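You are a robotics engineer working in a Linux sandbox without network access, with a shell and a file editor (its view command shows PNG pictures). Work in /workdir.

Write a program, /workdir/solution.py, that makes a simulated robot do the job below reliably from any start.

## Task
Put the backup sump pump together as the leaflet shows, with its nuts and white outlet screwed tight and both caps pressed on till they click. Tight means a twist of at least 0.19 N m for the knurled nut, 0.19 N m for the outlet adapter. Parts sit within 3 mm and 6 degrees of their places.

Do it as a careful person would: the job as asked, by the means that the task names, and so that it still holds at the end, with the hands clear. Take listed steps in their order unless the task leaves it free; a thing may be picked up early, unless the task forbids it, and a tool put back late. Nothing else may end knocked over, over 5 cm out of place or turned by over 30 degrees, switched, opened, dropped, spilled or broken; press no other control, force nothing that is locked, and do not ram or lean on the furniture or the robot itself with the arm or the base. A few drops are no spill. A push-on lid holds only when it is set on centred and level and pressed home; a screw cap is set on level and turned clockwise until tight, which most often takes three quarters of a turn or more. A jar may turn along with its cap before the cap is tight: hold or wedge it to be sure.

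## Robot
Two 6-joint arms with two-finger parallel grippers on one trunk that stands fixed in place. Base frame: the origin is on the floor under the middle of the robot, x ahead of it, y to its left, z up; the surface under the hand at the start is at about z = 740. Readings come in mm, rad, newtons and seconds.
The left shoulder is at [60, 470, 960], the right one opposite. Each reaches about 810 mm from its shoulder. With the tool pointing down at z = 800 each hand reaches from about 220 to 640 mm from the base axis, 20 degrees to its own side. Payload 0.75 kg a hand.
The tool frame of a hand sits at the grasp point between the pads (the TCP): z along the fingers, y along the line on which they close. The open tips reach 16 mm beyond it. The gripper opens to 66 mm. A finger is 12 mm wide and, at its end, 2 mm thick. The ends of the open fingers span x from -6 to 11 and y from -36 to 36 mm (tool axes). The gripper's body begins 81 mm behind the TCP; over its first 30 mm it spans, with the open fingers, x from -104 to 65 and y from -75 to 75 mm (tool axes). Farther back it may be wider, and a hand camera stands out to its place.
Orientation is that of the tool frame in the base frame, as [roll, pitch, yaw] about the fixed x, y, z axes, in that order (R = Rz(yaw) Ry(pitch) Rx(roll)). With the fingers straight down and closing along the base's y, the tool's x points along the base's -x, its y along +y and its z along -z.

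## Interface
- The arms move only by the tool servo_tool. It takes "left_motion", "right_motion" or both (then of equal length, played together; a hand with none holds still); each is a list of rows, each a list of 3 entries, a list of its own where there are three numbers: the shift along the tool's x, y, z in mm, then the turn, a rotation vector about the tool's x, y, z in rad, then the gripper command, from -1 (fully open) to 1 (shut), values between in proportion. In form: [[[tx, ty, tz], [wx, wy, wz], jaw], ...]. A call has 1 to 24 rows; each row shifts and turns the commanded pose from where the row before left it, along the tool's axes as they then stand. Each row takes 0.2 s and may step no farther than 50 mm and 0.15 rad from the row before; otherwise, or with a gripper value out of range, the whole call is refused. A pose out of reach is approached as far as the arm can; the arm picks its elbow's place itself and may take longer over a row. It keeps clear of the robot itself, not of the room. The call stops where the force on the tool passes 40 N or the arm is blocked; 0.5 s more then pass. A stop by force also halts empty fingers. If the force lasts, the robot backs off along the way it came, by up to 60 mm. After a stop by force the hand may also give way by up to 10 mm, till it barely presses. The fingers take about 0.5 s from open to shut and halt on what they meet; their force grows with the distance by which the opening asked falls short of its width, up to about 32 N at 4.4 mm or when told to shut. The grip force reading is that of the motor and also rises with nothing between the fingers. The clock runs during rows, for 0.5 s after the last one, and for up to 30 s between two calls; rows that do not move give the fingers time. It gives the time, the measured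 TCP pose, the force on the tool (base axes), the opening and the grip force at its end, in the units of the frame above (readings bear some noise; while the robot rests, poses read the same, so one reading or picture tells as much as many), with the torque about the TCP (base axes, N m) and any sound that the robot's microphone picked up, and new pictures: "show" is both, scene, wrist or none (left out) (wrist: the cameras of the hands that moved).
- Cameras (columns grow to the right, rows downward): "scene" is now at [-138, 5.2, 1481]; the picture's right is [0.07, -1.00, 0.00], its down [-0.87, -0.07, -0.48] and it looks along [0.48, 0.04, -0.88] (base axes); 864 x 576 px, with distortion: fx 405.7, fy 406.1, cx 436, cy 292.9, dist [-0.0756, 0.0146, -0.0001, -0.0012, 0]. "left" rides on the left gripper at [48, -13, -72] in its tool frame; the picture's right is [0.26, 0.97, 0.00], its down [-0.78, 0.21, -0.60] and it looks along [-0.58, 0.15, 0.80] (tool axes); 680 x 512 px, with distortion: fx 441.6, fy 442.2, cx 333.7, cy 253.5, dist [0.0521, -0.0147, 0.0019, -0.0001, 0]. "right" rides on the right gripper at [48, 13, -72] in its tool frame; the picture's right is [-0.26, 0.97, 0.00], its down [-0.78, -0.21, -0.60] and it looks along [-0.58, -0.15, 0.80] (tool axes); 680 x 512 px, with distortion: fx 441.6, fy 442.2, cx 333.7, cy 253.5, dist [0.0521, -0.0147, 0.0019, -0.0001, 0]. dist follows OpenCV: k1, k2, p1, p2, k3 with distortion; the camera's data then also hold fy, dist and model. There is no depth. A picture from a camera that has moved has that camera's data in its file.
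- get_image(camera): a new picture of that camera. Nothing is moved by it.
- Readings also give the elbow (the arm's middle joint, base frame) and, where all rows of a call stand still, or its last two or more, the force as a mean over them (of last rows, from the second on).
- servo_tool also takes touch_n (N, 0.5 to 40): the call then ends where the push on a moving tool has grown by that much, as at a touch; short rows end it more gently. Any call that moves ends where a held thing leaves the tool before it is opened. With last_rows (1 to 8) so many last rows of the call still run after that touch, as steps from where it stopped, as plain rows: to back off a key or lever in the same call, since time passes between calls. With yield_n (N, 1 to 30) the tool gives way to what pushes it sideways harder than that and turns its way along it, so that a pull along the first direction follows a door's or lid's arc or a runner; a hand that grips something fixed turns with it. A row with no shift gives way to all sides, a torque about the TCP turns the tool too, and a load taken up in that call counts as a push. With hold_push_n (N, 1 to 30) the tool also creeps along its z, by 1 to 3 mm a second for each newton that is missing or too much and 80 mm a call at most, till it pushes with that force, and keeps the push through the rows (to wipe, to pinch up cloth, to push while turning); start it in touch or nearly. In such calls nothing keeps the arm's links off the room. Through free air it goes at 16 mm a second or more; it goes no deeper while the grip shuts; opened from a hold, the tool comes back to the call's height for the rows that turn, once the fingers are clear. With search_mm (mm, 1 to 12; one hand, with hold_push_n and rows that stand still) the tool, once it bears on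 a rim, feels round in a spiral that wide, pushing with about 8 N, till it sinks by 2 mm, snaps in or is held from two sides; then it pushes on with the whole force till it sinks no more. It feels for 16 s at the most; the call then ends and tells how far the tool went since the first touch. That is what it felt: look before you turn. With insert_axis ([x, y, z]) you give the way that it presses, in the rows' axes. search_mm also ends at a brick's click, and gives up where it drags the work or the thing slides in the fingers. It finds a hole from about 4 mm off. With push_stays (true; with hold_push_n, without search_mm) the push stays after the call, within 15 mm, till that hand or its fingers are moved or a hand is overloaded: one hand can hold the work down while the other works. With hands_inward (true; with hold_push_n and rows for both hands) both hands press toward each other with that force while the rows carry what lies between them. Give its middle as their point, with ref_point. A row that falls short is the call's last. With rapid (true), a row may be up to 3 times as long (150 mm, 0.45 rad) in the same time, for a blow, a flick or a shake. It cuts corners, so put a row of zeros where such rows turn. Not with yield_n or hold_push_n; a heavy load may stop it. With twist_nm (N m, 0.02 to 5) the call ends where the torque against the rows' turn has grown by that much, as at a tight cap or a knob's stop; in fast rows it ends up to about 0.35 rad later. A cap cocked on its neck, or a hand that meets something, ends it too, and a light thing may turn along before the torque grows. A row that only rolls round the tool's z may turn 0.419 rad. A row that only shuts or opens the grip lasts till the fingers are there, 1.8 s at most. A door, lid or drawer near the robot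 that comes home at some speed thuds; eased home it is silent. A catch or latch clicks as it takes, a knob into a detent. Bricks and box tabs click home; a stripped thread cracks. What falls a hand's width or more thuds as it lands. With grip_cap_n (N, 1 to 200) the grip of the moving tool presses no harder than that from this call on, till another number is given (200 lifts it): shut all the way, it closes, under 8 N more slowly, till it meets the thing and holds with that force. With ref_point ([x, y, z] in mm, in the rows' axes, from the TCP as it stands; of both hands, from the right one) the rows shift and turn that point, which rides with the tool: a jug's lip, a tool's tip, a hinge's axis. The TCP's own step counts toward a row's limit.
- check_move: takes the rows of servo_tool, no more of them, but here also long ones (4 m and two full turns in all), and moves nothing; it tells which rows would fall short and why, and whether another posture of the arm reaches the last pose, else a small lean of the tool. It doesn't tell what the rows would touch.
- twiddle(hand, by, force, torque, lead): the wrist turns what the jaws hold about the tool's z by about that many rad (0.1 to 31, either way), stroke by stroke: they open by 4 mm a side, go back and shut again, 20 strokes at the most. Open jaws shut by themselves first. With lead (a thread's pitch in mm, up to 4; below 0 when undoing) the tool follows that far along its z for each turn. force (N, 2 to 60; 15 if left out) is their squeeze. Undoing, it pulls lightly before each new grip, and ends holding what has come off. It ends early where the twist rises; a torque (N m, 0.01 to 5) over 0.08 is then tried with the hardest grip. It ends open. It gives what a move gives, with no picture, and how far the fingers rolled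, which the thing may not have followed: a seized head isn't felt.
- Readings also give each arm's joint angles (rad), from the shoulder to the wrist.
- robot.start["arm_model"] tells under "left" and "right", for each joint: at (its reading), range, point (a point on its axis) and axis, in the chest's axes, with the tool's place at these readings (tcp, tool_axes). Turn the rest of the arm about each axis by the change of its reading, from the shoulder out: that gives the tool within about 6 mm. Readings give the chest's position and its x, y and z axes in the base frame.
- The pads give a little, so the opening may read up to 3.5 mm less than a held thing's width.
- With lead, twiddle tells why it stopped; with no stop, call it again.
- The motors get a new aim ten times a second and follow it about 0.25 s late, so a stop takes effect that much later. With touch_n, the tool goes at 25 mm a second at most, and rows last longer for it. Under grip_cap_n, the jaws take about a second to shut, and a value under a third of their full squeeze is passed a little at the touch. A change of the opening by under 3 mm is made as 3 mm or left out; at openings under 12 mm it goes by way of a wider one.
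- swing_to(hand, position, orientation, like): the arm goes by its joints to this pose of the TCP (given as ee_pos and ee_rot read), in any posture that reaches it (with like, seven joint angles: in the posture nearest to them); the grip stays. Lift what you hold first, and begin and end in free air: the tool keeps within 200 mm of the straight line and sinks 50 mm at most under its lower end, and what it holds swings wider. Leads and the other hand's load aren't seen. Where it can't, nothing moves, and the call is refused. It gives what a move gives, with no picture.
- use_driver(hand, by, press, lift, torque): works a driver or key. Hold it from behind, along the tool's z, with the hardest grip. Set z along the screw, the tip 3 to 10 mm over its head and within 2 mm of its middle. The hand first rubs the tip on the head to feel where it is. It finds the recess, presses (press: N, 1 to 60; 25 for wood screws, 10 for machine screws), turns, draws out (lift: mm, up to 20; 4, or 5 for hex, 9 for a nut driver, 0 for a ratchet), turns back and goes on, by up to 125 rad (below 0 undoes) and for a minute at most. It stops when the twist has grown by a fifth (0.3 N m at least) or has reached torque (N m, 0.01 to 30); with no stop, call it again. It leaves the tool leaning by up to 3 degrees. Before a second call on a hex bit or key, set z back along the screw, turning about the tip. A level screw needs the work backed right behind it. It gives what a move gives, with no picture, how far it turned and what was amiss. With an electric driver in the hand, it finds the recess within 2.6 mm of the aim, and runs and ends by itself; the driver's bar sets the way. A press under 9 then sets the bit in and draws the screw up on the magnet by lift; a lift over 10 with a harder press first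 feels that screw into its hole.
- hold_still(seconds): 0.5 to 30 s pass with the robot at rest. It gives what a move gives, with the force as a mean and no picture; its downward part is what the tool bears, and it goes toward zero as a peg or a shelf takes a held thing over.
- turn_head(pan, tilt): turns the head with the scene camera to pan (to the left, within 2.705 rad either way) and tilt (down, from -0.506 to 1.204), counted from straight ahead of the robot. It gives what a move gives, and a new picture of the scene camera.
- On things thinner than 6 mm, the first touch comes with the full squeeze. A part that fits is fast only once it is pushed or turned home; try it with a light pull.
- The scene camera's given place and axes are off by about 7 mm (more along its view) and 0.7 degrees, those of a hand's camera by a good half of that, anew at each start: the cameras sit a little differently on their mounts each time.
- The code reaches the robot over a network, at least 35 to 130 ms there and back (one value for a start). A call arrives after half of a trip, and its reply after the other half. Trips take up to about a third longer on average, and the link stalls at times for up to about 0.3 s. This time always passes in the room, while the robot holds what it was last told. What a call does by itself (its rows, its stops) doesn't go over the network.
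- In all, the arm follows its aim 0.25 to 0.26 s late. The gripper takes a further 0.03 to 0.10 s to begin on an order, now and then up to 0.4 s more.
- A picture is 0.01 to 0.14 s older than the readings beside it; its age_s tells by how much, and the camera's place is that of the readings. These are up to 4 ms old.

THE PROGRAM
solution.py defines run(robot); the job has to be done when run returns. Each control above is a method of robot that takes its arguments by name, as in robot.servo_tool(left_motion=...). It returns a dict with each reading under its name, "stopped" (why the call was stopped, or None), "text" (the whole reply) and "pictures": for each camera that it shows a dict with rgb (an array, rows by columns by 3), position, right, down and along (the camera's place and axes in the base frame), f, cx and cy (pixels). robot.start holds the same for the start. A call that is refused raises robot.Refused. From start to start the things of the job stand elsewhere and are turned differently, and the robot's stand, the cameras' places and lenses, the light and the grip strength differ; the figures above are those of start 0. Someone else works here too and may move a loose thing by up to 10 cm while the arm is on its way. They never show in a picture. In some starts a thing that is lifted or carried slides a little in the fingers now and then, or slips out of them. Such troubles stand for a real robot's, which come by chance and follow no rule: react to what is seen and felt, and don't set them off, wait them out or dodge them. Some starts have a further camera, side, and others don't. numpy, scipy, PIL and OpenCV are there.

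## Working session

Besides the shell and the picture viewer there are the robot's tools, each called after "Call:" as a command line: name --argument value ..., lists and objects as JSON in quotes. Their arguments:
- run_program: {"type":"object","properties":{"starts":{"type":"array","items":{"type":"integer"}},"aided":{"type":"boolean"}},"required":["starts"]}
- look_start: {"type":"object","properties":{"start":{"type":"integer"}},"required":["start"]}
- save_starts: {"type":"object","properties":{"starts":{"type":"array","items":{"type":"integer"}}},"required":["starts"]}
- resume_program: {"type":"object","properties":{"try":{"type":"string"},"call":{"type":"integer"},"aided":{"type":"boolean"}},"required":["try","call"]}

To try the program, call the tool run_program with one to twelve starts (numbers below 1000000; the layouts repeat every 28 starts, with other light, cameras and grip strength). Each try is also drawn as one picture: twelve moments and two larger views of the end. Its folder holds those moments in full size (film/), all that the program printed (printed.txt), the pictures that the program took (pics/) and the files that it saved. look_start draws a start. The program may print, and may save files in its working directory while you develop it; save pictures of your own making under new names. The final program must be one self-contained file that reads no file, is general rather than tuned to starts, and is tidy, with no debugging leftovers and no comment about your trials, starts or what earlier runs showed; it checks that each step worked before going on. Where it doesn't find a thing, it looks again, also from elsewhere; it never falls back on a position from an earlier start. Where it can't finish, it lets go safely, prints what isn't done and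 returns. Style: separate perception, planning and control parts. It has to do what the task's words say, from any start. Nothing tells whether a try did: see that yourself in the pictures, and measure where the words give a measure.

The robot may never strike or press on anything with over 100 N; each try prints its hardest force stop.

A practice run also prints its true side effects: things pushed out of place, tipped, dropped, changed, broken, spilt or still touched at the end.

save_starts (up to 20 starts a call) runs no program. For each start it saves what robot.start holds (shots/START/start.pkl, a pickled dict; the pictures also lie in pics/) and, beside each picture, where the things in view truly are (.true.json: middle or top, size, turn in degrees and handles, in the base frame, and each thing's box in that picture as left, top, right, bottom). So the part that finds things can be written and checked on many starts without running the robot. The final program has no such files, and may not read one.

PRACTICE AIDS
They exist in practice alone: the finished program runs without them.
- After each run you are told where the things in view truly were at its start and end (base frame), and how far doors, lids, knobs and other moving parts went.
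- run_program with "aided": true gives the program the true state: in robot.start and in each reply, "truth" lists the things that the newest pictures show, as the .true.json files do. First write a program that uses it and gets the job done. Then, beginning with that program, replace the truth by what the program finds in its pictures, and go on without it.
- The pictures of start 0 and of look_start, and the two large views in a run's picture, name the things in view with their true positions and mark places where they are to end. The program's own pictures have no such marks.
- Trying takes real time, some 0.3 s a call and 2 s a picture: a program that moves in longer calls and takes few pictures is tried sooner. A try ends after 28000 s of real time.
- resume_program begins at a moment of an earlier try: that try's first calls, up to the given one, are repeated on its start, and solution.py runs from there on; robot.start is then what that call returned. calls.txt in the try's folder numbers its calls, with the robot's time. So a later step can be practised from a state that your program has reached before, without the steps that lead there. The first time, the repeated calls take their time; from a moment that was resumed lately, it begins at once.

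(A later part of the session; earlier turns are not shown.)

```bash
cd /workdir/dev; sed -n 330,600p src/50_plan*; cat src/20_parts*
```

```text
def plan_meeting(space, thing, giver, given, to_go):
    """How the other hand takes a part out of the giver's hold: the cost, the part's pose in the air and the new hold."""
    grip, taker = GRIPS[thing.name], OTHER[giver]
    cost = to_go[list(SIDE).index(taker)]
    cost = (cost if thing.name in IN_RACK else np.minimum(cost, 2 * RESTAGING + 4 * np.abs(LEANS)[:, None])).ravel()
    holds, cost = grip.holds().reshape(-1, 4, 4)[np.isfinite(cost)], cost[np.isfinite(cost)]
    giving, taking = hand_spheres(giver, grip.width + 12), hand_spheres(taker, grip.opening)
    gaps = np.full(len(holds), np.inf)
    for giver_back, taker_back in ((0, 0), (0, 25), (0, 55), (25, 0), (55, 0)):
        centres = carry(holds @ lift(-taker_back), taking[:, :3]).reshape(-1, 3)
        distances = cdist(centres, carry(given @ lift(-giver_back), giving[:, :3])) - padded(giving)
        gaps = np.minimum(gaps, (distances.min(1).reshape(len(holds), len(taking)) - padded(taking)).min(1))
    cost = cost + gap_cost(gaps - 2)
    best = np.argsort(cost)[:30]
    if not len(best) or np.isinf(cost[best[0]]):
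        return np.inf, None, None
    aims = np.concatenate([pointing(np.arange(12) * np.pi / 6, lean) for lean in (0.25, 0.6, 0.95, 1.3)])
    tools = (shift(MEETING_PLACE) @ aims[:, None] @ SPINS[::2]).reshape(-1, 4, 4)
    tools = tools[space.posture_cost(giver, tools) < 5]
    takers = tools[:, None] @ inverse(given) @ holds[best]
    crossing = sum(np.maximum(0, 70 - SIDE[hand] * spot(poses, -HAND_LENGTH * UP)[..., 1])
                   for hand, poses in ((giver, tools[:, None]), (taker, takers)))
    total = (space.posture_cost(giver, tools)[:, None] + cost[best] + 0.05 * crossing
             + np.maximum(space.posture_cost(taker, takers), space.posture_cost(taker, takers @ lift(-70))))
    offer, hold = cheapest(total)
    return total.min(), tools[offer] @ inverse(given), holds[best[hold]]


def plan_handover(space, thing, to_go):
    """The cheapest way to pick a part up so that the other hand can take it over."""
    grip, options = GRIPS[thing.name], []
    for hand, height in itertools.product(SIDE, grip.lower):
        holds = grip.holds(np.r_[LEANS, np.radians([64, 75])], height=height)
        costs = space.taking_cost(hand, thing.pose @ holds, grip)
        options += [(row.min(), hand, circuit[row.argmin()]) for row, circuit in zip(costs, holds) if np.isfinite(row.min())]
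    legs = [Leg(cost + HANDING_OVER + plan_meeting(space, thing, hand, hold, to_go)[0], hand, hold, 'hand')
            for cost, hand, hold in options]
    return min(legs, key=lambda leg: leg.cost, default=Leg(np.inf))


def free_spots(space, thing, remoteness, count=8):
    """Poses on the bare bench top with room for the fingers, the least remote first."""
    points = space.bench.points[::3, ::3].reshape(-1, 3)
    points = points[space.bench.at(space.bench.bare, points) > thing.shape.radius + 14]
    for body in space.bodies:
        for x, y, top, radius in footprint(*body):
            points = points[norm(points[:, :2] - (x, y)) > radius + thing.shape.radius + 16 + 0.25 * min(top - TABLE, 160)]
    spots = []
    while len(points) and len(spots) < count:
        spots.append(points[remoteness(points).argmin()])
        points = points[norm(points - spots[-1]) > 55]
    return [shift(place) for place in spots]


def lying_sites(space, thing, spots):
    """The poses at these spots in which a part has room to lie on its side."""
    def has_room(site):
        outline = carry(site, thing.shape.hull) * (1, 1, 0) + (TABLE + 40) * UP
        return space.bench.at(space.bench.bare, outline).min() > 14 and space.distance(outline).min() > 25

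    return list(filter(has_room, (site @ spin @ rest for site in spots for spin in SPINS[::2] for rest in thing.rests[1:2])))


def plan_righting(space, thing, to_go, lay=False):
    """The first carry on the cheapest way to get a fallen part upright, onto the bench or into the other hand.

    With lay, the part is upright, and is to be laid down where it can later be righted.
    """
    grip = GRIPS[thing.name]
    holds = grip.holds(np.radians(np.arange(-175, 180, 10)), SPINS, *grip.shallow)

    def costs(site, most_askew=0.15):
        tools, cost = site @ holds, np.full((2, *holds.shape[:2]), np.inf)
        askew = np.abs(tools[..., 2, 1])
        apt = (askew < most_askew) & (tools[..., 2, 2] < -0.3)
        cost[:, apt] = [space.taking_cost(hand, tools[apt], grip) + 20 * askew[apt] for hand in SIDE]
        return cost

    spots = free_spots(space, thing, lambda points: reach_to(points).max(0), 7)
    spots += free_spots(space, thing, lambda points: norm(points - thing.place) + reach_to(points).min(0), 2)
    ends = [] if thing.name in IN_RACK else spots
    sites, taking = ends + lying_sites(space, thing, spots), costs(thing.pose, 0.6)
    tables = np.array([costs(site).min(-1, keepdims=True) for site in sites]).reshape(-1, 2, len(holds), 1)
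    passing = np.full(tables.shape[1:], np.inf)
    leg = first_leg(holds, taking, passing, sites, tables, ends=ends)
    if leg.cost < 30:
        return leg
    easy = np.minimum(tables.min(0, initial=np.inf), taking.min(-1, keepdims=True)) < 12
    for index, lean, _ in np.argwhere(easy):
        passing[index, lean] = HANDING_OVER + plan_meeting(space, thing, list(SIDE)[index], holds[lean, 0], to_go)[0]
    if lay and sites:
        remaining = (tables + passing).min((1, 2, 3))
        return first_leg(holds, taking, np.full(passing.shape, np.inf), sites, tables + remaining[:, None, None, None], ends=sites)
    return Leg(np.inf) if lay else first_leg(holds, taking, passing, sites, tables, 'hand', ends)


def reach_to(points):
    """Level distances of points from the left and the right shoulder."""
    return np.array([norm((points - shoulder)[..., :2]) for shoulder in SHOULDER.values()])


def plan_route(space, thing, goal, rise):
    """The first carry on the cheapest of all routes to a goal."""
    to_go = delivery_costs(space, thing, goal, rise)
    if thing.fallen:
        leg = plan_righting(space, thing, to_go)
    else:
        spots = [] if thing.name in IN_RACK else free_spots(space, thing, lambda points: reach_to(points).max(0))
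        leg = plan_leg(space, thing, to_go, spots)
        if leg.cost > to_go.min() + HANDING_OVER + 4:
            leg = min(leg, plan_handover(space, thing, to_go), key=lambda option: option.cost)
    note('leg', thing.name, leg.hand, leg.to, leg.cost, 'goal', to_go.min((1, 2)), 'lean', leg.hold is not None and np.degrees(np.pi - tilt_of(leg.hold)))
    return leg


def find_hindrance(world, bench, thing, goal, rise, cost):
    """The neighbour without which a part's route would cost much less; None if there is none."""
    neighbours = sorted((other for other in world.known([thing]) if other.loose), key=lambda other: norm(other.place - thing.place))
    return next((other for other in neighbours[:3]
                 if plan_route(Space(world, bench, [other]), thing, goal, rise).cost < cost - 12), None)


def plan_push(space, thing):
    """The hand, and its pose in a part's frame, whose shut fingertips best press on the part's top."""
    holds = Grip(0, thing.shape.height, 0).holds(LEANS[:6])
    cost = np.array([space.cost(hand, thing.pose @ holds, 0, 30) + 4 * tilt_of(holds @ turn(Y, np.pi)) for hand in SIDE])
    best = cheapest(cost)
    return (list(SIDE)[best[0]], holds[best[1:]]) if np.isfinite(cost[best]) else (None, None)


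def plan_centring(space, site, offset):
    """The hand, and its pose in the ring's seat, that pinches the seat's lip and the side of the ring that stands off it."""
    aside = norm(offset[:2])
    holds = Grip(12 + aside, 5, 3.5, offset=47 + aside / 2).holds()
    askew = 1 - unit(spot(holds, PAD_TIP) * (1, 1, 0)) @ heading(bearing(offset))
    cost = np.array([space.cost(hand, site @ holds, GRIPS['ring'].opening + aside, 40) + 30 * askew for hand in SIDE])
    best = cheapest(cost)
    return (list(SIDE)[best[0]], holds[best[1:]]) if np.isfinite(cost[best]) else (None, None)


def plan_slide(space, arm, thing):
    """The shift along the bench top that brings a heavy part to where the arm that holds it can lift it."""
    grip, tool = GRIPS[thing.name], arm.tool()
    spheres = np.vstack([hand_spheres(arm.hand, grip.width), part_spheres(thing.shape, thing.local)])
    directions = heading(bearing(SHOULDER[arm.hand] - thing.place) + np.radians(np.arange(-45, 46, 15)))
    offsets = directions[:, None] * np.arange(0, 200, 10.0)[:, None]
    tools = shift(offsets) @ tool
    gaps = space.clearance(lift(12) @ tools, spheres)
    free = np.minimum.accumulate(gaps, 1) > min(gaps[0, 0] - 1, 6)
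    cost = np.maximum(shoulder_torque(arm.readings_for(tools)[0], grip.mass), LIFTING_TORQUE) + 0.002 * norm(offsets)
    return offsets[cheapest(np.where(free, cost, np.inf))]


def best_spin(space, hand, thing, site, rise):
    """The turn about its axis with which a held part is best brought to a site; None if there is no way."""
    spins = turn(Z, np.arange(48) * np.pi / 24) if thing.shape.round else SPINS[:1]
    tools = site @ spins @ inverse(thing.local)
    cost = space.cost(hand, tools, GRIPS[thing.name].width + 8, rise) + 20 * np.abs(tools[:, 2, 1])
    return spins[cost.argmin()] if np.isfinite(cost.min()) else None


def plan_stroke(space, name, site):
    """The hand and the tool poses, in the site's frame, of the widest clockwise stroke on a screw part; and its cost."""
    grip, options = GRIPS[name], []
    holds = grip.holds(LEANS[:4], turn(Z, -np.arange(72) * STROKE_STEP)) @ shift((1.5, 0, 0))
    for hand, circuit in itertools.product(SIDE, holds):
        cost = space.cost(hand, site @ circuit, grip.width + 7, 15)
        order = np.roll(np.arange(len(circuit)), -cost.argmax())
        runs, count = ndimage.label(cost[order] < 5.5)
        for run in (order[runs == label] for label in range(1, count + 1)):
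            run = run[max(0, len(run) - 29) // 2:][:29]
            options.append((40 / len(run) + 0.5 * cost[run].mean() + 6 * tilt_of(circuit[0] @ turn(Y, np.pi)), hand, circuit[run]))
    return min(options, key=lambda option: option[0], default=(np.inf, None, None))


# ======================================================================================
# Planning: drawing the housing within reach
# ======================================================================================

TUG, TUG_SKEWS, TUG_REACH = 28.0, np.radians([-26, 0, 26]), 695.0
SCREW_REACH, CARRY_REACH = 580.0, 555.0


def plan_drag(world, bench, stuck=()):
    """The cheapest series of tugs (hand, direction, pose) on the housing, and the parts that are in its way.

    The housing is too heavy to lift, and a hand can only draw it roughly towards its own shoulder.
    """
    housing = world['housing']
    things = world.known([housing])
    discs = np.array([(x, y, TABLE, radius + (24 if thing.shape.radius < 45 else 8), index)
                      for index, thing in enumerate(things) for x, y, _, radius in footprint(thing.shape, thing.pose)]
                     + [(*bench.rest, 72, len(things))])
    prices = [np.inf if thing in stuck or thing.name in ('rack', 'ring', *IN_RACK) else 1.5 + 5 * GRIPS[thing.name].mass
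              for thing in things]
    prices, axes = prices + [np.inf], housing.pose[:3, :2]
    screws = np.vstack([STUDS, OUTLET]) @ axes.T

    def depths(place):
        local = (discs[:, :3] - place) @ axes
        return discs[:, 3] - housing.shape.distance(np.c_[local, np.full(len(local), 10.0)])

    def awkwardness(place):
        return ((np.maximum(0, reach_to(place + screws).min(0) - SCREW_REACH) ** 2).sum() / 150
                + np.maximum(0, reach_to(place).min(0) - 520) * 0.01
                + np.maximum(0, reach_to(place)[np.argmin(reach_to(world['motor'].place))] - CARRY_REACH) ** 2 / 200)

    allowed = np.maximum(depths(housing.place) + 1, 0)
    routes = [(0.0, housing.place, (), frozenset())]
    best = (awkwardness(housing.place), (), frozenset())
    for _ in range(10):
        onward = {}
        for (cost, place, tugs, blockers), hand, skew in itertools.product(routes, SIDE, TUG_SKEWS):
            direction = heading(bearing(SHOULDER[hand] - place) + skew)
            there = place + TUG * direction
            if norm((place - SHOULDER[hand])[:2]) > TUG_REACH or bench.at(bench.margin, there) < 80:
                continue
            met = frozenset(discs[depths(there) > allowed, 4].astype(int)) - blockers
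            cost += 0.4 + 0.3 * abs(skew) + sum(prices[index] for index in met) + 0.7 * bool(tugs and tugs[-1][0] != hand)
            cell = (hand, *np.rint(there[:2] / 12))
            if cost < min(best[0], onward.get(cell, (np.inf,))[0]):
                onward[cell] = (cost, there, tugs + ((hand, direction, shift(there - housing.place) @ housing.pose),), blockers | met)
        routes = list(onward.values())
        best = min([best] + [(cost + awkwardness(place), *rest) for cost, place, *rest in routes], key=lambda option: option[0])
    return best[1], [things[index] for index in best[2]]


def plan_removal(world, bench, thing, reserved, user):
    """The carry that takes a part to a near spot that is clear of reserved bodies and that a hand reaches easily."""
    if thing.fallen:
        return plan_righting(Space(world, bench, extra=reserved), thing, np.full((2, len(LEANS), len(SPINS)), np.inf))
    spots = free_spots(Space(world, bench, [thing], reserved), thing,
                       lambda points: norm(points - thing.place) + 3 * np.maximum(0, reach_to(points)[user] - 560), 6)
    space, legs = Space(world, bench), []
    for rank, site in enumerate(spots):
        site = site @ turn(Z, bearing(thing.pose[:3, 0]))
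        leg = plan_leg(space, thing, delivery_costs(Space(world, bench, [thing]), thing, site, 40))
        legs.append(Leg(leg.cost + 0.5 * rank, leg.hand, leg.hold, 'bench', site))
    return min(legs, key=lambda leg: leg.cost, default=Leg(np.inf))


def plan_clearing(world, bench, thing, tugs):
    """The carry that takes a part out of the housing's way, towards the hand that will need it."""
    seat = next(seat for seat in SEATS if seat.name == thing.name)
    way = [(SHAPES['housing'], shift(offset) @ pose) for _, _, pose in tugs for offset in 22 * heading(np.arange(4) * np.pi / 2)]
    tower = {'adapter': OUTLET, 'rod': SOCKET}.get(seat.base, seat.place[:2])
    return plan_removal(world, bench, thing, way, np.argmin(reach_to(spot(tugs[-1][2], (*tower, 0)))))


def plan_tug(space, hand, direction, last=None):
    """The hold on the chamber's wall for a tug in a direction, best like the last one; None if there is none."""
    housing, grip = space.world['housing'], GRIPS['housing']
    holds = np.concatenate([grip.holds(np.radians(np.arange(-30, 31, 10)), turn(Z, np.arange(48) * np.pi / 24), tilt=tilt)
                            for tilt in (0.07, 0.15)]).reshape(-1, 4, 4)
    tools = housing.pose @ holds
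    askew = 1 - unit((spot(tools, PAD_TIP) - housing.place) * (1, 1, 0)) @ direction
    cost = (space.cost(hand, tools, grip.opening, 40) + 14 * askew + 12 * np.abs(tools[:, 2, 1])
            + 4 * np.maximum(0, 1.1 - space.world.arms[hand].readings_for(tools)[1]))
    if last is not None:
        cost += 1.0 * (np.abs(holds - last).max((1, 2)) > 1e-6)
    return holds[cost.argmin()] if cost.min() < 20 else None


# ======================================================================================
# The parts of the pump
# ======================================================================================

MATERIALS = ('table', 'wood', 'mirror', 'dark', 'steel', 'brass', 'white', 'grey', 'green', 'yellow', 'red', 'orange',
             'blue')
MIRROR, STEEL = MATERIALS.index('mirror'), MATERIALS.index('steel')


class Shape:
    """A rigid thing made of upright bodies of revolution and of boxes.

    A body is (x, y, profile). Its profile names materials and lists (radius, height) corners, from the
    bottom round the outside to the top. A box is (low corner, high corner, yaw, material). The solids are
    upright tubes (x, y, inner radius, outer radius, bottom, top) that stand in for it in collision checks.
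    """

    def __init__(self, *bodies, boxes=(), solids=None):
        faces, rims = [], []
        for x, y, profile in bodies:
            corners, material = [], 0
            for entry in profile:
                if isinstance(entry, str):
                    material = MATERIALS.index(entry)
                else:
                    corners.append((*entry, material))
            faces += [(x, y, *a[:2], *b) for a, b in zip(corners, corners[1:])]
            normals = [unit(np.array([b[1] - a[1], a[0] - b[0]])) for a, b in zip(corners, corners[1:])]
            for corner, below, above in zip(corners, normals[:1] + normals, normals + normals[-1:]):
                if corner[0] > 0 and (below @ above < 0.99 or below is above):
                    rims.append((x, y, *corner[:2], *unit(below + above)))
        self.faces, self.rims = np.array(faces, float).reshape(-1, 7), np.array(rims, float).reshape(-1, 6)
        self.boxes = [(np.array(low, float), np.array(high, float), turn(Z, yaw)[:3, :3]) for low, high, yaw, _ in boxes]
        self.materials = np.array([face[6] for face in faces] + [MATERIALS.index(box[3]) for box in boxes])
        self.hull = self.outline(np.array([0.0, 0.0, 1e4]), 8.0)[0]
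        self.height, self.radius = self.hull[:, 2].max(), norm(self.hull[:, :2]).max()
        self.solids = np.array(solids or [(0, 0, 0, self.radius, 0, self.height)], float)
        self.round = len(bodies) == 1 and not boxes

    def resting(self, tilt):
        """The pose in which the shape rests on a level top at a tilt, with its middle over the origin."""
        lowest = (self.rims[:, 2:4] @ (-np.sin(tilt), np.cos(tilt))).min() if tilt else 0.0
        return shift((-self.height / 2 * np.sin(tilt), 0, -lowest)) @ turn(Y, tilt)

    def seen_at(self, tilt):
        """The shape as it looks at a tilt: polished faces mirror the bench top, unless they are turned up."""
        if tilt < 0.6 or not self.round:
            return self
        _, _, r0, z0, r1, z1, _ = self.faces.T
        turned_up = unit(np.c_[np.abs(z1 - z0), r0 - r1]) @ (np.sin(tilt), np.cos(tilt)) > 0.6
        shape = copy(self)
        shape.materials = np.where(np.isin(self.materials, (MIRROR, STEEL)), np.where(turned_up, STEEL, MIRROR), self.materials)
        return shape

    def distance(self, points):
        """Signed distance of points from the solids."""
        x, y, z = np.moveaxis(points.astype(np.float32), -1, 0)[..., None]
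        cx, cy, inner, outer, low, high = self.solids.astype(np.float32).T
        radius = np.hypot(x - cx, y - cy)
        across = np.maximum(radius - outer, np.where(inner > 0, inner - radius, -np.inf))
        return corner_distance(across, np.maximum(z - high, low - z)).min(-1)

    def cast(self, origin, rays):
        """Distance along each ray to the shape (infinite for a miss) and the face that it meets."""
        x, y, r0, z0, r1, z1, _ = self.faces.T
        ox, oy, (dx, dy, dz) = origin[0] - x, origin[1] - y, rays.T[:, :, None]
        flat = z0 == z1
        with np.errstate(all='ignore'):
            slope = np.where(flat, 0, (r1 - r0) / (z1 - z0))
            radius = r0 + slope * (origin[2] - z0)
            a, b = dx * dx + dy * dy - (slope * dz) ** 2, ox * dx + oy * dy - radius * slope * dz
            root = np.sqrt(b * b - a * (ox * ox + oy * oy - radius * radius))
            depth = np.full(a.shape, np.inf)
            for t in ((-b - root) / a, (-b + root) / a):
                z = origin[2] + t * dz
                depth = np.where(~flat & (t > 0) & ((z - z0) * (z - z1) <= 0) & (t < depth), t, depth)
            t = (z0 - origin[2]) / dz
            radius = np.hypot(ox + t * dx, oy + t * dy)
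            depth = np.where(flat & (t > 0) & ((radius - r0) * (radius - r1) <= 0), t, depth)
            for low, high, axes in self.boxes:
                a, b = (low - origin @ axes) / (rays @ axes), (high - origin @ axes) / (rays @ axes)
                near, far = np.minimum(a, b).max(1), np.maximum(a, b).min(1)
                depth = np.c_[depth, np.where((near < far) & (near > 0), near, np.inf)]
        return depth.min(1), depth.argmin(1)

    def outline(self, eye, step):
        """Points, tangents and outward normals of all lines that may show as edges from the eye."""
        lines = []

        def add(points, tangents, normals):
            lines.append(np.hstack(np.broadcast_arrays(points, tangents, normals)))

        def add_straight(start, end, normal):
            count = max(1, int(norm(end - start) / step))
            add(start + np.outer((np.arange(count) + 0.5) / count, end - start), unit(end - start), normal)

        for x, y, radius, z, outward, upward in self.rims:
            count = int(np.clip(2 * np.pi * radius / step, 8, 120))
            radial = heading((np.arange(count) + 0.5) * 2 * np.pi / count)
            add((x, y, z) + radius * radial, np.cross(UP, radial), outward * radial + upward * UP)
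        for x, y, r0, z0, r1, z1, _ in self.faces:
            outward, upward = unit(np.array([z1 - z0, r0 - r1]))
            sight = eye - (x, y, z0)
            if outward > 0.2 and z1 - z0 > 0.7 * step:
                cosine = (r0 - upward * sight[2] / outward) / max(norm(sight[:2]), 1e-6)
                for radial in heading(bearing(sight) + np.arccos(cosine) * np.array([-1, 1])) if abs(cosine) < 1 else ():
                    add_straight((x, y, z0) + r0 * radial, (x, y, z1) + r1 * radial, outward * radial + upward * UP)
        for low, high, axes in self.boxes:
            for a, b in itertools.combinations(np.array(list(itertools.product((0, 1), repeat=3))), 2):
                if np.abs(a - b).sum() == 1:
                    add_straight(axes @ np.where(a, high, low), axes @ np.where(b, high, low), axes @ unit(a + b - 1.0))
        return np.hsplit(np.vstack(lines), 3)


def lathe(*profile, solids=None):
    return Shape((0, 0, profile), solids=solids)


STUD_ANGLES = np.radians([90, 210, 330])
STUDS = 64 * heading(STUD_ANGLES)[:, :2]
OUTLET, SOCKET = (118.0, 0.0), (-116.0, 0.0)
PINS = ((-8.0, 0.0), (8.0, 0.0))
PLAIN = ('shaft', 'rack')
IN_RACK = {'shaft': (60.0, 0.0, 4.0), 'rod': (-60.0, 0.0, 4.0)}
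# The tilts in degrees at which a part that has fallen over may come to rest.
FALLEN_TILTS = {'shaft': [90], 'impeller': [119], 'nut': [90, 180], 'poppet': [107], 'adapter': [90, 180], 'riser': [90],
                'rod': [91], 'bumper': [90], 'float': [90], 'cap': [90, 180], 'stop': [90, 180]}

SHAPES = {
    'housing': Shape(
        (0, 0, ['dark', (0, 0), (73, 0), (76, 3), (76, 43), (74, 46), (44, 46), (44, 50), (41, 50), (41, 22),
                (4.5, 22), (4.5, 2)]),
        (*OUTLET, ['dark', (0, 0), (25, 0), (25, 50), (19.6, 50), 'brass', (19.6, 60), (17.8, 62), (14.7, 62),
                   (14.7, 42), 'dark', (9, 42), (9, 10)]),
        (*SOCKET, ['dark', (0, 0), (15, 0), (15, 30), (6.5, 30), (4.7, 28.5), (4.7, 5)]),
        *[(x, y, ['dark', (2.8, 46), (2.8, 70), 'steel', (2.8, 83), (2, 84), (0, 84)]) for x, y in STUDS],
        boxes=[((70, -15, 0), (98, 15, 30), 0, 'dark'), ((-105, -9, 0), (-70, 9, 17), 0, 'dark')],
        solids=[(0, 0, 0, 76, 0, 22), (0, 0, 41, 76, 0, 46), (0, 0, 41, 44, 0, 50), (85, 0, 0, 17, 0, 30),
                (*OUTLET, 0, 25, 0, 42), (*OUTLET, 14.7, 25, 0, 50), (*OUTLET, 14.7, 19.6, 0, 62),
                (*SOCKET, 0, 15, 0, 30), (-82, 0, 0, 10, 0, 17), (-95, 0, 0, 10, 0, 17),
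                *[(x, y, 0, 3, 0, 84) for x, y in STUDS]]),
    'shaft': lathe('mirror', (0, 0), (2.7, 0), (4, 1.5), (4, 74.5), 'steel', (2.7, 76), (0, 76)),
    'impeller': lathe('yellow', (4.3, 0), (38, 0), (38, 3), (12, 3), (12, 18), 'mirror', (12, 34), 'dark', (12, 49.5),
                      (10, 52), (4.3, 52), (4.3, 0), solids=[(0, 0, 0, 38, 0, 14), (0, 0, 0, 12, 0, 52)]),
    'ring': lathe('red', (45.7, 0), (53, 0), (53, 6), (45.7, 6), (45.7, 0), solids=[(0, 0, 45.7, 53, 0, 6)]),
    'motor': Shape(
        (0, 0, ['green', (0, 0), (55, 0), (55, 5.5), (28, 5.5), (28, 60), (26, 62), (20, 62), 'dark', (20, 67), (0, 67)]),
        *[(x, y, ['green', (3.3, 0), (10, 0), (10, 20), (3.3, 20), 'dark', (3.3, 0)]) for x, y in STUDS],
        *[(x, y, ['brass', (2.9, 67), (2.9, 73), (0, 73)]) for x, y in PINS],
        solids=[(0, 0, 0, 55, 0, 12), (0, 0, 0, 28, 0, 62), (0, 0, 0, 20, 0, 67), (0, 0, 0, 11, 0, 73),
                *[(x, y, 0, 10, 0, 20) for x, y in STUDS]]),
    'nut': lathe('mirror', (3, 0), (8, 0), (8, 3.9), (12, 3.9), (12, 16.6), 'steel', (3, 16.6), 'dark', (3, 0)),
    'poppet': lathe('blue', (0, 0), (6.3, 0), (6.3, 8), (13.4, 8), (13.4, 12), (5.9, 12), (5.9, 37), (5, 38), (0, 38),
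                    solids=[(0, 0, 0, 13.4, 0, 12), (0, 0, 0, 5.9, 0, 38)]),
    'adapter': lathe('white', (20, 0), (25.8, 0), (25.8, 24), (21.5, 24), (21.5, 47), (18, 47), (17, 45.5), (17, 25),
                     (10.7, 25), 'dark', (10.7, 12), solids=[(0, 0, 0, 25.8, 0, 24), (0, 0, 0, 21.5, 0, 47)]),
    'riser': lathe('grey', (13, 0), (15.5, 0), (16.7, 1.2), (16.7, 78.8), (15.5, 80), (13, 80), (13, 0)),
    'rod': lathe('brass', (0, 0), (2.7, 0), (4, 1.5), (4, 18), (6.2, 18), (6.2, 21), (4, 21), (4, 133.5), (2.7, 135),
                 (0, 135), solids=[(0, 0, 0, 4, 0, 135), (0, 0, 0, 6.2, 18, 21)]),
    'bumper': lathe('dark', (4.3, 0), (11, 0), (11, 14), (4.3, 14), (4.3, 0)),
    'float': lathe('orange', (5.5, 0), (19, 0), (24, 5), (24, 45), (19, 50), (5.5, 50), (5.5, 0)),
    'cap': lathe('dark', (0, 0), (24.7, 0), (24.7, 17), (20, 20), (0, 20)),
    'stop': lathe('red', (0, 0), (10.4, 0), (10.4, 15.5), (8, 19), (0, 19)),
    'rack': Shape(
        *[(x, 0, ['dark', (radius, 22.05), (0, 22.05)]) for x, radius in ((-60, 4.5), (0, 7), (60, 4.5))],
        boxes=[((-85, -20, 21.5), (85, 20, 22), 0, 'wood'), ((-85, -20, 0), (85, 20, 21.5), 0, 'table')],
        solids=[(x, 0, 0, 23, 0, 22) for x in np.linspace(-70, 70, 7)]),
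}
```

```bash
cd /workdir/dev; cat src/30_vision*
```

```text
# ======================================================================================
# Perception: single pictures
# ======================================================================================

# Brightness, red over green and blue over green, as logarithms.
TONE_AXES = np.array([[1 / 3, 1 / 3, 1 / 3], [1, -1, 0], [0, -1, 1]], np.float32)
TONE_WEIGHTS = np.array([0.6, 1.3, 1.3])
# Each material's tone against that of the bench top, and its spread.
TONES, TONE_SPREADS = np.array([
    [(-0.10, 0.00, 0.00), (0.22, 0.025, 0.03)],
    [(0.28, 0.00, 0.01), (0.12, 0.025, 0.03)],
    [(-0.30, 0.00, 0.02), (0.30, 0.04, 0.06)],
    [(-0.93, -0.08, 0.16), (0.38, 0.06, 0.08)],
    [(0.12, -0.10, 0.19), (0.36, 0.05, 0.07)],
    [(-0.50, 0.15, -0.50), (0.48, 0.10, 0.24)],
    [(0.05, -0.08, 0.15), (0.28, 0.035, 0.055)],
    [(-0.10, -0.09, 0.17), (0.24, 0.04, 0.06)],
    [(-0.58, -0.47, 0.13), (0.40, 0.14, 0.07)],
    [(-0.40, 0.24, -0.87), (0.36, 0.09, 0.34)],
    [(-0.52, 0.70, 0.00), (0.32, 0.18, 0.12)],
    [(-0.35, 0.50, -0.40), (0.30, 0.13, 0.18)],
    [(-0.48, -0.50, 0.66), (0.28, 0.14, 0.12)],
], np.float32).transpose(1, 0, 2)
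YELLOW_IN_GLARE = np.array([(-0.03, 0.04, -0.3), (0.16, 0.045, 0.14)], np.float32)
SHINY = [MATERIALS.index(name) for name in ('mirror', 'steel', 'brass', 'grey')]
TONE_LOW, TONE_STEP, TONE_COUNT = np.float32([-2.0, -1.0, -1.8]), np.float32([0.1, 0.02, 0.025]), (32, 116, 120)


def likeness_tables():
    """For each material and each tone, how much that tone speaks for the material, from 0 to 1."""
    tones = TONE_LOW + TONE_STEP * np.indices(TONE_COUNT, np.float32).reshape(3, -1).T

    def density(tone, spread):
        return (1 + (((tones - tone) / spread) ** 2).sum(1) / 8) ** -5.5 / spread.prod()

    densities = np.array(list(map(density, TONES, TONE_SPREADS)))
    densities[MIRROR] = 0
    densities[MATERIALS.index('yellow')] += 0.15 * density(*YELLOW_IN_GLARE)
    return densities / (0.9 * densities + 0.1 * densities.max(0) + 0.5 * densities[0] * (densities != densities[0]) + 4)


LIKENESS = likeness_tables()


class Picture:
    """One undistorted picture of a hand camera. Poses and points given to it are in the camera's frame."""

    def __init__(self, data):
        self.lens = np.array([[data['f'], 0, data['cx']], [0, data.get('fy', data['f']), data['cy']], [0, 0, 1.0]])
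        distortion = np.array(data.get('dist', np.zeros(5)), float)
        self.rgb = cv2.undistort(np.ascontiguousarray(data['rgb']), self.lens, distortion)
        self.smooth = cv2.GaussianBlur(self.rgb.astype(np.float32), (0, 0), 0.7)
        self.tone = np.log(cv2.GaussianBlur(self.smooth, (0, 0), 0.8) + 12) @ TONE_AXES.T
        self.size = np.array(self.rgb.shape[1::-1])
        inside = cv2.undistort(np.full(self.rgb.shape[:2], 255, np.uint8), self.lens, distortion)
        self.free = cv2.erode(inside, np.ones((5, 5)), borderValue=0) > 250
        self.bench = np.zeros(3, np.float32)
        self.maps = {}
        self.data = data  # dev

    def project(self, points):
        pixels = points @ self.lens.T
        return pixels[..., :2] / np.maximum(pixels[..., 2:], 1e-3)

    def rays(self, pixels):
        return unit(np.c_[pixels, np.ones(len(pixels))] @ np.linalg.inv(self.lens).T)

    def grid(self, step, low=(0, 0), high=None):
        high = self.size if high is None else high
        return np.stack(np.meshgrid(np.arange(low[0], high[0], step), np.arange(low[1], high[1], step)), -1)

    def at(self, layer, pixels):
        index = np.clip(np.rint(pixels), 0, self.size - 1).astype(int)
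        return layer[index[..., 1], index[..., 0]]

    def mark(self, layer, points, margin):
        """Set a layer to 1 within the outline of the points and a margin round it."""
        if points[:, 2].mean() > 10:
            outline = cv2.convexHull(np.clip(self.project(points), -9000, 9000).astype(np.int32))
            cv2.fillConvexPoly(layer, outline, 1)
            cv2.polylines(layer, [outline], True, 1, 2 * margin)

    def hide_fingers(self, mount, width):
        hidden = np.zeros(self.free.shape, np.uint8)
        for side in (-1, 1):
            finger = [finger_point(side, corner, length, width) for corner in range(4) for length in (0, 80)]
            root = [(x, side * (width / 2 + y), z) for y in (8, 34)
                    for x, z in ((15, -32), (26, -44), (30, -56), (30, -70), (-10, -70), (-10, -32))]
            for points in (finger, root):
                self.mark(hidden, carry(inverse(mount), np.array(points, float)), 4)
        self.free &= hidden == 0

    def hide_balls(self, centres, radii):
        hidden = np.zeros(self.free.shape, np.uint8)
        for centre, radius in zip(centres, radii):
            self.mark(hidden, centre + (radius + 2) * heading(np.arange(8) * np.pi / 4), 1)
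        self.free &= hidden == 0

    def likeness(self, material):
        """Map from 0 to 1 of how much each pixel looks like the material."""
        if 'index' not in self.maps:
            index = np.rint((self.tone - self.bench - TONE_LOW) / TONE_STEP).astype(np.int32)
            self.maps['index'] = np.ravel_multi_index(np.moveaxis(index, -1, 0), TONE_COUNT, mode='clip')
        if material not in self.maps:
            self.maps[material] = LIKENESS[material][self.maps['index']]
        return self.maps[material]

    def find_edges(self, pixels, normals, behind, ahead, reach):
        """Offset along each normal to the likeliest edge between two materials, and its strength (0 for none)."""
        line = pixels[:, None] + normals[:, None] * np.arange(-reach - 2, reach + 3)[:, None]
        along = normals[:, None, ::-1] * (1, -1)
        colour = sum(cv2.remap(self.smooth, (line + along * k).astype(np.float32), None, cv2.INTER_LINEAR,
                               borderMode=cv2.BORDER_REPLICATE) for k in (-1.5, 0, 1.5)) / 3
        step = colour[:, 2:] - colour[:, :-2]
        change = (step / ((colour[:, 2:] + colour[:, :-2]) / 2 + 12)) @ TONE_AXES.T * TONE_WEIGHTS
        expected = np.einsum('nsk,nk->ns', change, unit((TONES[ahead] - TONES[behind]) * TONE_WEIGHTS))
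        shading, shiny = np.abs(change[..., 0]), np.isin(behind, SHINY) | np.isin(ahead, SHINY)
        expected = np.where(shiny[:, None], np.maximum(expected, 0.6 * shading), expected)
        contrast = np.where((behind == ahead)[:, None], shading, expected)[:, 1:-1].clip(0)
        size = norm(step)
        peak = (size[:, 1:-1] >= size[:, :-2]) & (size[:, 1:-1] > size[:, 2:]) & self.at(self.free, line[:, 2:-2])
        strength = peak * contrast / (contrast + 0.12)
        offsets = np.arange(-reach, reach + 1)
        best, rows = (strength * np.exp(-(offsets / reach) ** 2)).argmax(1), np.arange(len(pixels))
        before, top, after = (size[rows, best + k] for k in range(3))
        fine = np.clip(0.5 * (before - after) / np.minimum(before - 2 * top + after, -1e-6), -0.5, 0.5)
        return offsets[best] + fine, strength[rows, best] * (strength[rows, best] > 0.13)


def nominal_mount(hand):
    axes = turn(Z, np.radians(-14.8) * SIDE[hand]) @ turn(Y, np.radians(-36.6)) @ turn(Z, np.pi / 2)
    return shift((48, -13 * SIDE[hand], -72)) @ axes


def fit_mount(hand, pictures):
    """The camera's true pose on the tool, from the edges of the open fingers: the best of the fits from several first guesses."""
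    points, directions, insides = [], [], []
    for side in (-1, 1):
        for start, end, count in (((0, 0), (1, 0), 5), ((2, 0), (2, 45), 16), ((0, 0), (0, 45), 16)):
            a, b = finger_point(side, *start, OPEN), finger_point(side, *end, OPEN)
            points += list(a + np.outer((np.arange(count) + 0.7) / (count + 0.4), b - a))
            directions += [b - a] * count
            insides += [(0, side * (OPEN / 2 + 6), -12)] * count
    points, directions, insides = np.array(points), np.array(directions), np.array(insides)
    dark, table = np.full(len(points), MATERIALS.index('dark')), np.zeros(len(points), int)
    spreads = np.array([4, 3, 5, 0.006, 0.006, 0.006])

    def mount(error):
        return shift(error[:3]) @ nominal_mount(hand) @ from_twist(np.r_[0, 0, 0, error[3:]])

    def seen(error, what):
        return pictures[0].project(carry(inverse(mount(error)), what))

    def edges(error, reach):
        pixels = seen(error, points)
        normals = unit(seen(error, points + 0.01 * directions) - pixels)[:, ::-1] * (-1, 1)
        normals *= np.sign(((pixels - seen(error, insides)) * normals).sum(1))[:, None]
        offsets, strengths = np.array([p.find_edges(pixels, normals, dark, table, reach) for p in pictures]).swapaxes(0, 1)
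        return pixels, normals, offsets, strengths * (strengths > 0.55) * pictures[0].at(pictures[0].free, pixels)

    def refine(error, reach):
        pixels, normals, offsets, strengths = edges(error, reach)

        def misfit(trial):
            moved = ((seen(trial, points) - pixels) * normals).sum(1)
            return np.r_[((moved - offsets) * strengths).ravel() / max(0.5, reach / 8), trial / spreads]
        return least_squares(misfit, error, loss='soft_l1', x_scale='jac').x

    def support(error):
        _, _, offsets, strengths = edges(error, 4)
        return (strengths * np.exp(-(offsets / 1.5) ** 2)).sum() - ((error / spreads) ** 2).sum()

    guesses = [np.r_[nominal_mount(hand)[:3, :3] @ offset, 0, 0, 0] for offset in itertools.product((-3, 3), (-3, 3), (-9, 0, 9))]
    return mount(max((reduce(refine, (30, 20, 12, 8, 5, 4), guess) for guess in guesses), key=support))


def cast_scene(scene, rays):
    """Depth, index in the scene (-1 for none), face and material that each ray meets first."""
    depth = np.full(len(rays), np.inf)
    owner, face, material = np.full(len(rays), -1), np.zeros(len(rays), int), np.zeros(len(rays), int)
    for index, (shape, pose) in enumerate(scene):
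        middle = spot(pose, (0, 0, shape.height / 2))
        near = np.flatnonzero(middle @ middle - (rays @ middle) ** 2 < shape.radius ** 2 + shape.height ** 2 / 4 + 4)
        if len(near):
            distance, hit = shape.cast(inverse(pose)[:3, 3], rays[near] @ pose[:3, :3])
            first = distance < depth[near]
            near, hit = near[first], hit[first]
            depth[near], owner[near], face[near], material[near] = distance[first], index, hit, shape.materials[hit]
    return depth, owner, face, material


def visible_edges(picture, shape, pose, others):
    """Edge points of a shape that the picture should show: points, pixels, normals and the materials on both sides."""
    eye = inverse(pose)[:3, 3]
    scene = [(shape, pose)] + others
    points, tangents, outward = shape.outline(eye, 5 * norm(eye - (0, 0, shape.height / 2)) / picture.lens[0, 0])
    placed = carry(pose, points + 0.08 * outward)
    shown = np.flatnonzero((placed[:, 2] > 20) & picture.at(picture.free, picture.project(placed)))
    shown = shown[cast_scene(scene, unit(placed[shown]))[0] > norm(placed[shown])]
    points, pixels = points[shown], picture.project(carry(pose, points[shown]))
    normals = unit(picture.project(carry(pose, points + 0.1 * tangents[shown])) - pixels)[:, ::-1] * (-1, 1)
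    beside = np.vstack([pixels + normals * offset for offset in (-0.6, 0.6, -2.2, 2.2)])
    _, owner, face, material = (layer.reshape(4, -1) for layer in cast_scene(scene, picture.rays(beside)))
    face = face + 1000 * owner
    clean = (face[0] != face[1]) & (material[:2] == material[2:]).all(0)
    clean &= (material[0] != material[1]) | (face[:2] == face[2:]).all(0)
    return points[clean], pixels[clean], normals[clean], material[0, clean], material[1, clean]


def pixel_motion(picture, pose, points, directions):
    """How far each point's pixel moves along a direction for each component of a twist in the shape's frame."""
    placed = carry(pose, points)
    gradient = directions * np.diag(picture.lens)[:2] / placed[:, 2:]
    gradient = np.c_[gradient, -(gradient * placed[:, :2]).sum(1) / placed[:, 2]] @ pose[:3, :3]
    return np.c_[gradient, np.cross(points, gradient)]


@dataclass
class Cover:
    """How well colours agree with a shape's silhouette."""
    score: float = 0.0
    offset: np.ndarray = None
    area: float = 0.0
    share: float = 0.0
    on_bench: float = 0.0


def match_colours(picture, shape, pose, others, reach=0.0):
    """Slide a shape's silhouette by up to reach pixels to where its colours are inside it and not round it."""
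    hull = carry(pose, shape.hull)
    if hull[:, 2].max() < 20:
        return Cover()
    corners = picture.project(hull[hull[:, 2] > 10])
    pad = 4 + 0.08 * min(np.ptp(corners, axis=0).max(), 400)
    low, high = np.maximum(corners.min(0) - pad, -reach - 30), np.minimum(corners.max(0) + pad, picture.size + reach + 30)
    if (high - low < 4).any():
        return Cover()
    step = max(1.2, np.sqrt((high - low).prod() / 2500))
    grid = picture.grid(step, low, high)
    pixels = grid.reshape(-1, 2)
    _, owner, _, material = cast_scene([(shape, pose)] + others, picture.rays(pixels))
    own = owner == 0
    spread = [ndimage.binary_dilation(own.reshape(grid.shape[:2]), iterations=k).ravel() for k in (1, 2 + int(3 / step))]
    band = spread[1] & ~spread[0] & (owner < 0)
    own &= material != MIRROR
    if own.sum() < 8:
        return Cover()
    inside, outside = (np.flatnonzero(mask)[::1 + mask.sum() // 300] for mask in (own, band))
    stride = max(1.0, reach / 10)
    offsets = picture.grid(stride, (-reach, -reach), (reach + 0.5, reach + 0.5)).reshape(-1, 2)

    def mean_likeness(points, materials):
        moved = pixels[points] + offsets[:, None]
        free, value = picture.at(picture.free, moved), np.zeros(moved.shape[:2])
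        for kind in np.unique(materials):
            value[:, materials == kind] = picture.at(picture.likeness(kind), moved[:, materials == kind])
        return (value * free).sum(1) / (free.sum(1) + 1e-6), free.sum(1) / max(len(points), 1)

    filled, share = mean_likeness(inside, material[inside])
    spilt, _ = mean_likeness(outside, np.full(len(outside), np.bincount(material[own]).argmax()))
    score = filled * (1 - 0.8 * spilt)
    best = (score * np.minimum(1, share / max(0.5 * share.max(), 1e-6)) - 0.05 * norm(offsets) / (reach + 1)).argmax()
    on_bench = mean_likeness(outside, np.zeros(len(outside), int))[0][best]
    return Cover(score[best], offsets[best], share[best] * own.sum() * step ** 2, share[best], on_bench)


def match_edges(picture, shape, pose, others, reach=0.0):
    """Slide a shape's edges by up to reach pixels to where the brightness changes most across them."""
    points, pixels, normals, _, _ = visible_edges(picture, shape, pose, others)
    if len(points) < 8:
        return Cover()
    offsets = picture.grid(1.5, (-reach, -reach), (reach + 0.5, reach + 0.5)).reshape(-1, 2)
    moved = pixels + offsets[:, None]
    change = np.abs(picture.at(picture.tone[..., 0], moved + 1.5 * normals) - picture.at(picture.tone[..., 0], moved - 1.5 * normals))
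    score = (picture.at(picture.free, moved) * change / (change + 0.06)).mean(1)
    best = (score - 0.1 * (norm(offsets) / (reach + 1)) ** 2).argmax()
    share = picture.at(picture.free, picture.project(carry(pose, shape.hull)) + offsets[best]).mean()
    return Cover(score[best], offsets[best], 20.0 * len(points), share, 1.0)


@dataclass
class Fit:
    """A shape's pose fitted to edges. The information and the pull are the edges' own, without the prior."""
    pose: np.ndarray
    information: np.ndarray
    pull: np.ndarray
    quality: float
    count: int
    surprise: float


def fit_edges(picture, shape, pose, prior, others, start=np.zeros(6), reach=6):
    """Fit a shape to a picture's edges, given the covariance of its pose; None if too little of it shows."""
    twist, stiffness = start.copy(), np.linalg.inv(prior)
    for reach in [r for r in (20, 13, 8, 5) if r <= reach] + [4, 3, 2]:
        fitted = pose @ from_twist(twist)
        points, pixels, normals, behind, ahead = visible_edges(picture, shape, fitted, others)
        if len(points) < 8:
            return None
        offsets, strengths = picture.find_edges(pixels, normals, behind, ahead, reach)
        motion = pixel_motion(picture, fitted, points, normals)
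        blur = np.hypot(0.35, 0.2 * picture.lens[0, 0] / carry(fitted, points)[:, 2])
        faint = np.isin(behind, (0, MIRROR)) & np.isin(ahead, (0, MIRROR))
        step = np.zeros(6)
        for width in (reach, reach / 2, reach / 3, reach / 4):
            misfit = offsets - motion @ step
            weights = np.where(faint, 0.4, 1) * strengths / (1 + (misfit / np.maximum(width, 1.5 * blur)) ** 2) ** 2
            weights = weights / blur ** 2 / max(1.0, weights.sum() / 14)
            information = motion.T @ (motion * weights[:, None])
            step = np.linalg.solve(information + stiffness, motion.T @ (weights * offsets) - stiffness @ twist)
        twist = twist + step
    misfit = offsets - motion @ step
    importance = np.where(faint | (behind == ahead), 0.3, 1.0)
    quality = importance @ ((strengths > 0) & (np.abs(misfit) < 0.6 + 1.5 * blur)) / importance.sum()
    return Fit(pose @ from_twist(twist), information, motion.T @ (weights * misfit), quality, len(points),
               twist @ stiffness @ twist)


def twist_for_offset(picture, shape, pose, prior, offset):
    """The likeliest twist that moves a shape's middle by an offset in pixels, and that middle's uncertainty."""
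    hull = carry(pose, shape.hull)
    shown = (hull[:, 2] > 20) & picture.at(picture.free, picture.project(hull))
    middle = np.tile((shape.hull[shown] if shown.any() else shape.hull).mean(0), (2, 1))
    motion = pixel_motion(picture, pose, middle, np.eye(2))
    spread = motion @ prior @ motion.T
    return prior @ motion.T @ np.linalg.solve(spread + np.eye(2), offset), np.sqrt(np.linalg.eigvalsh(spread)[-1])
```

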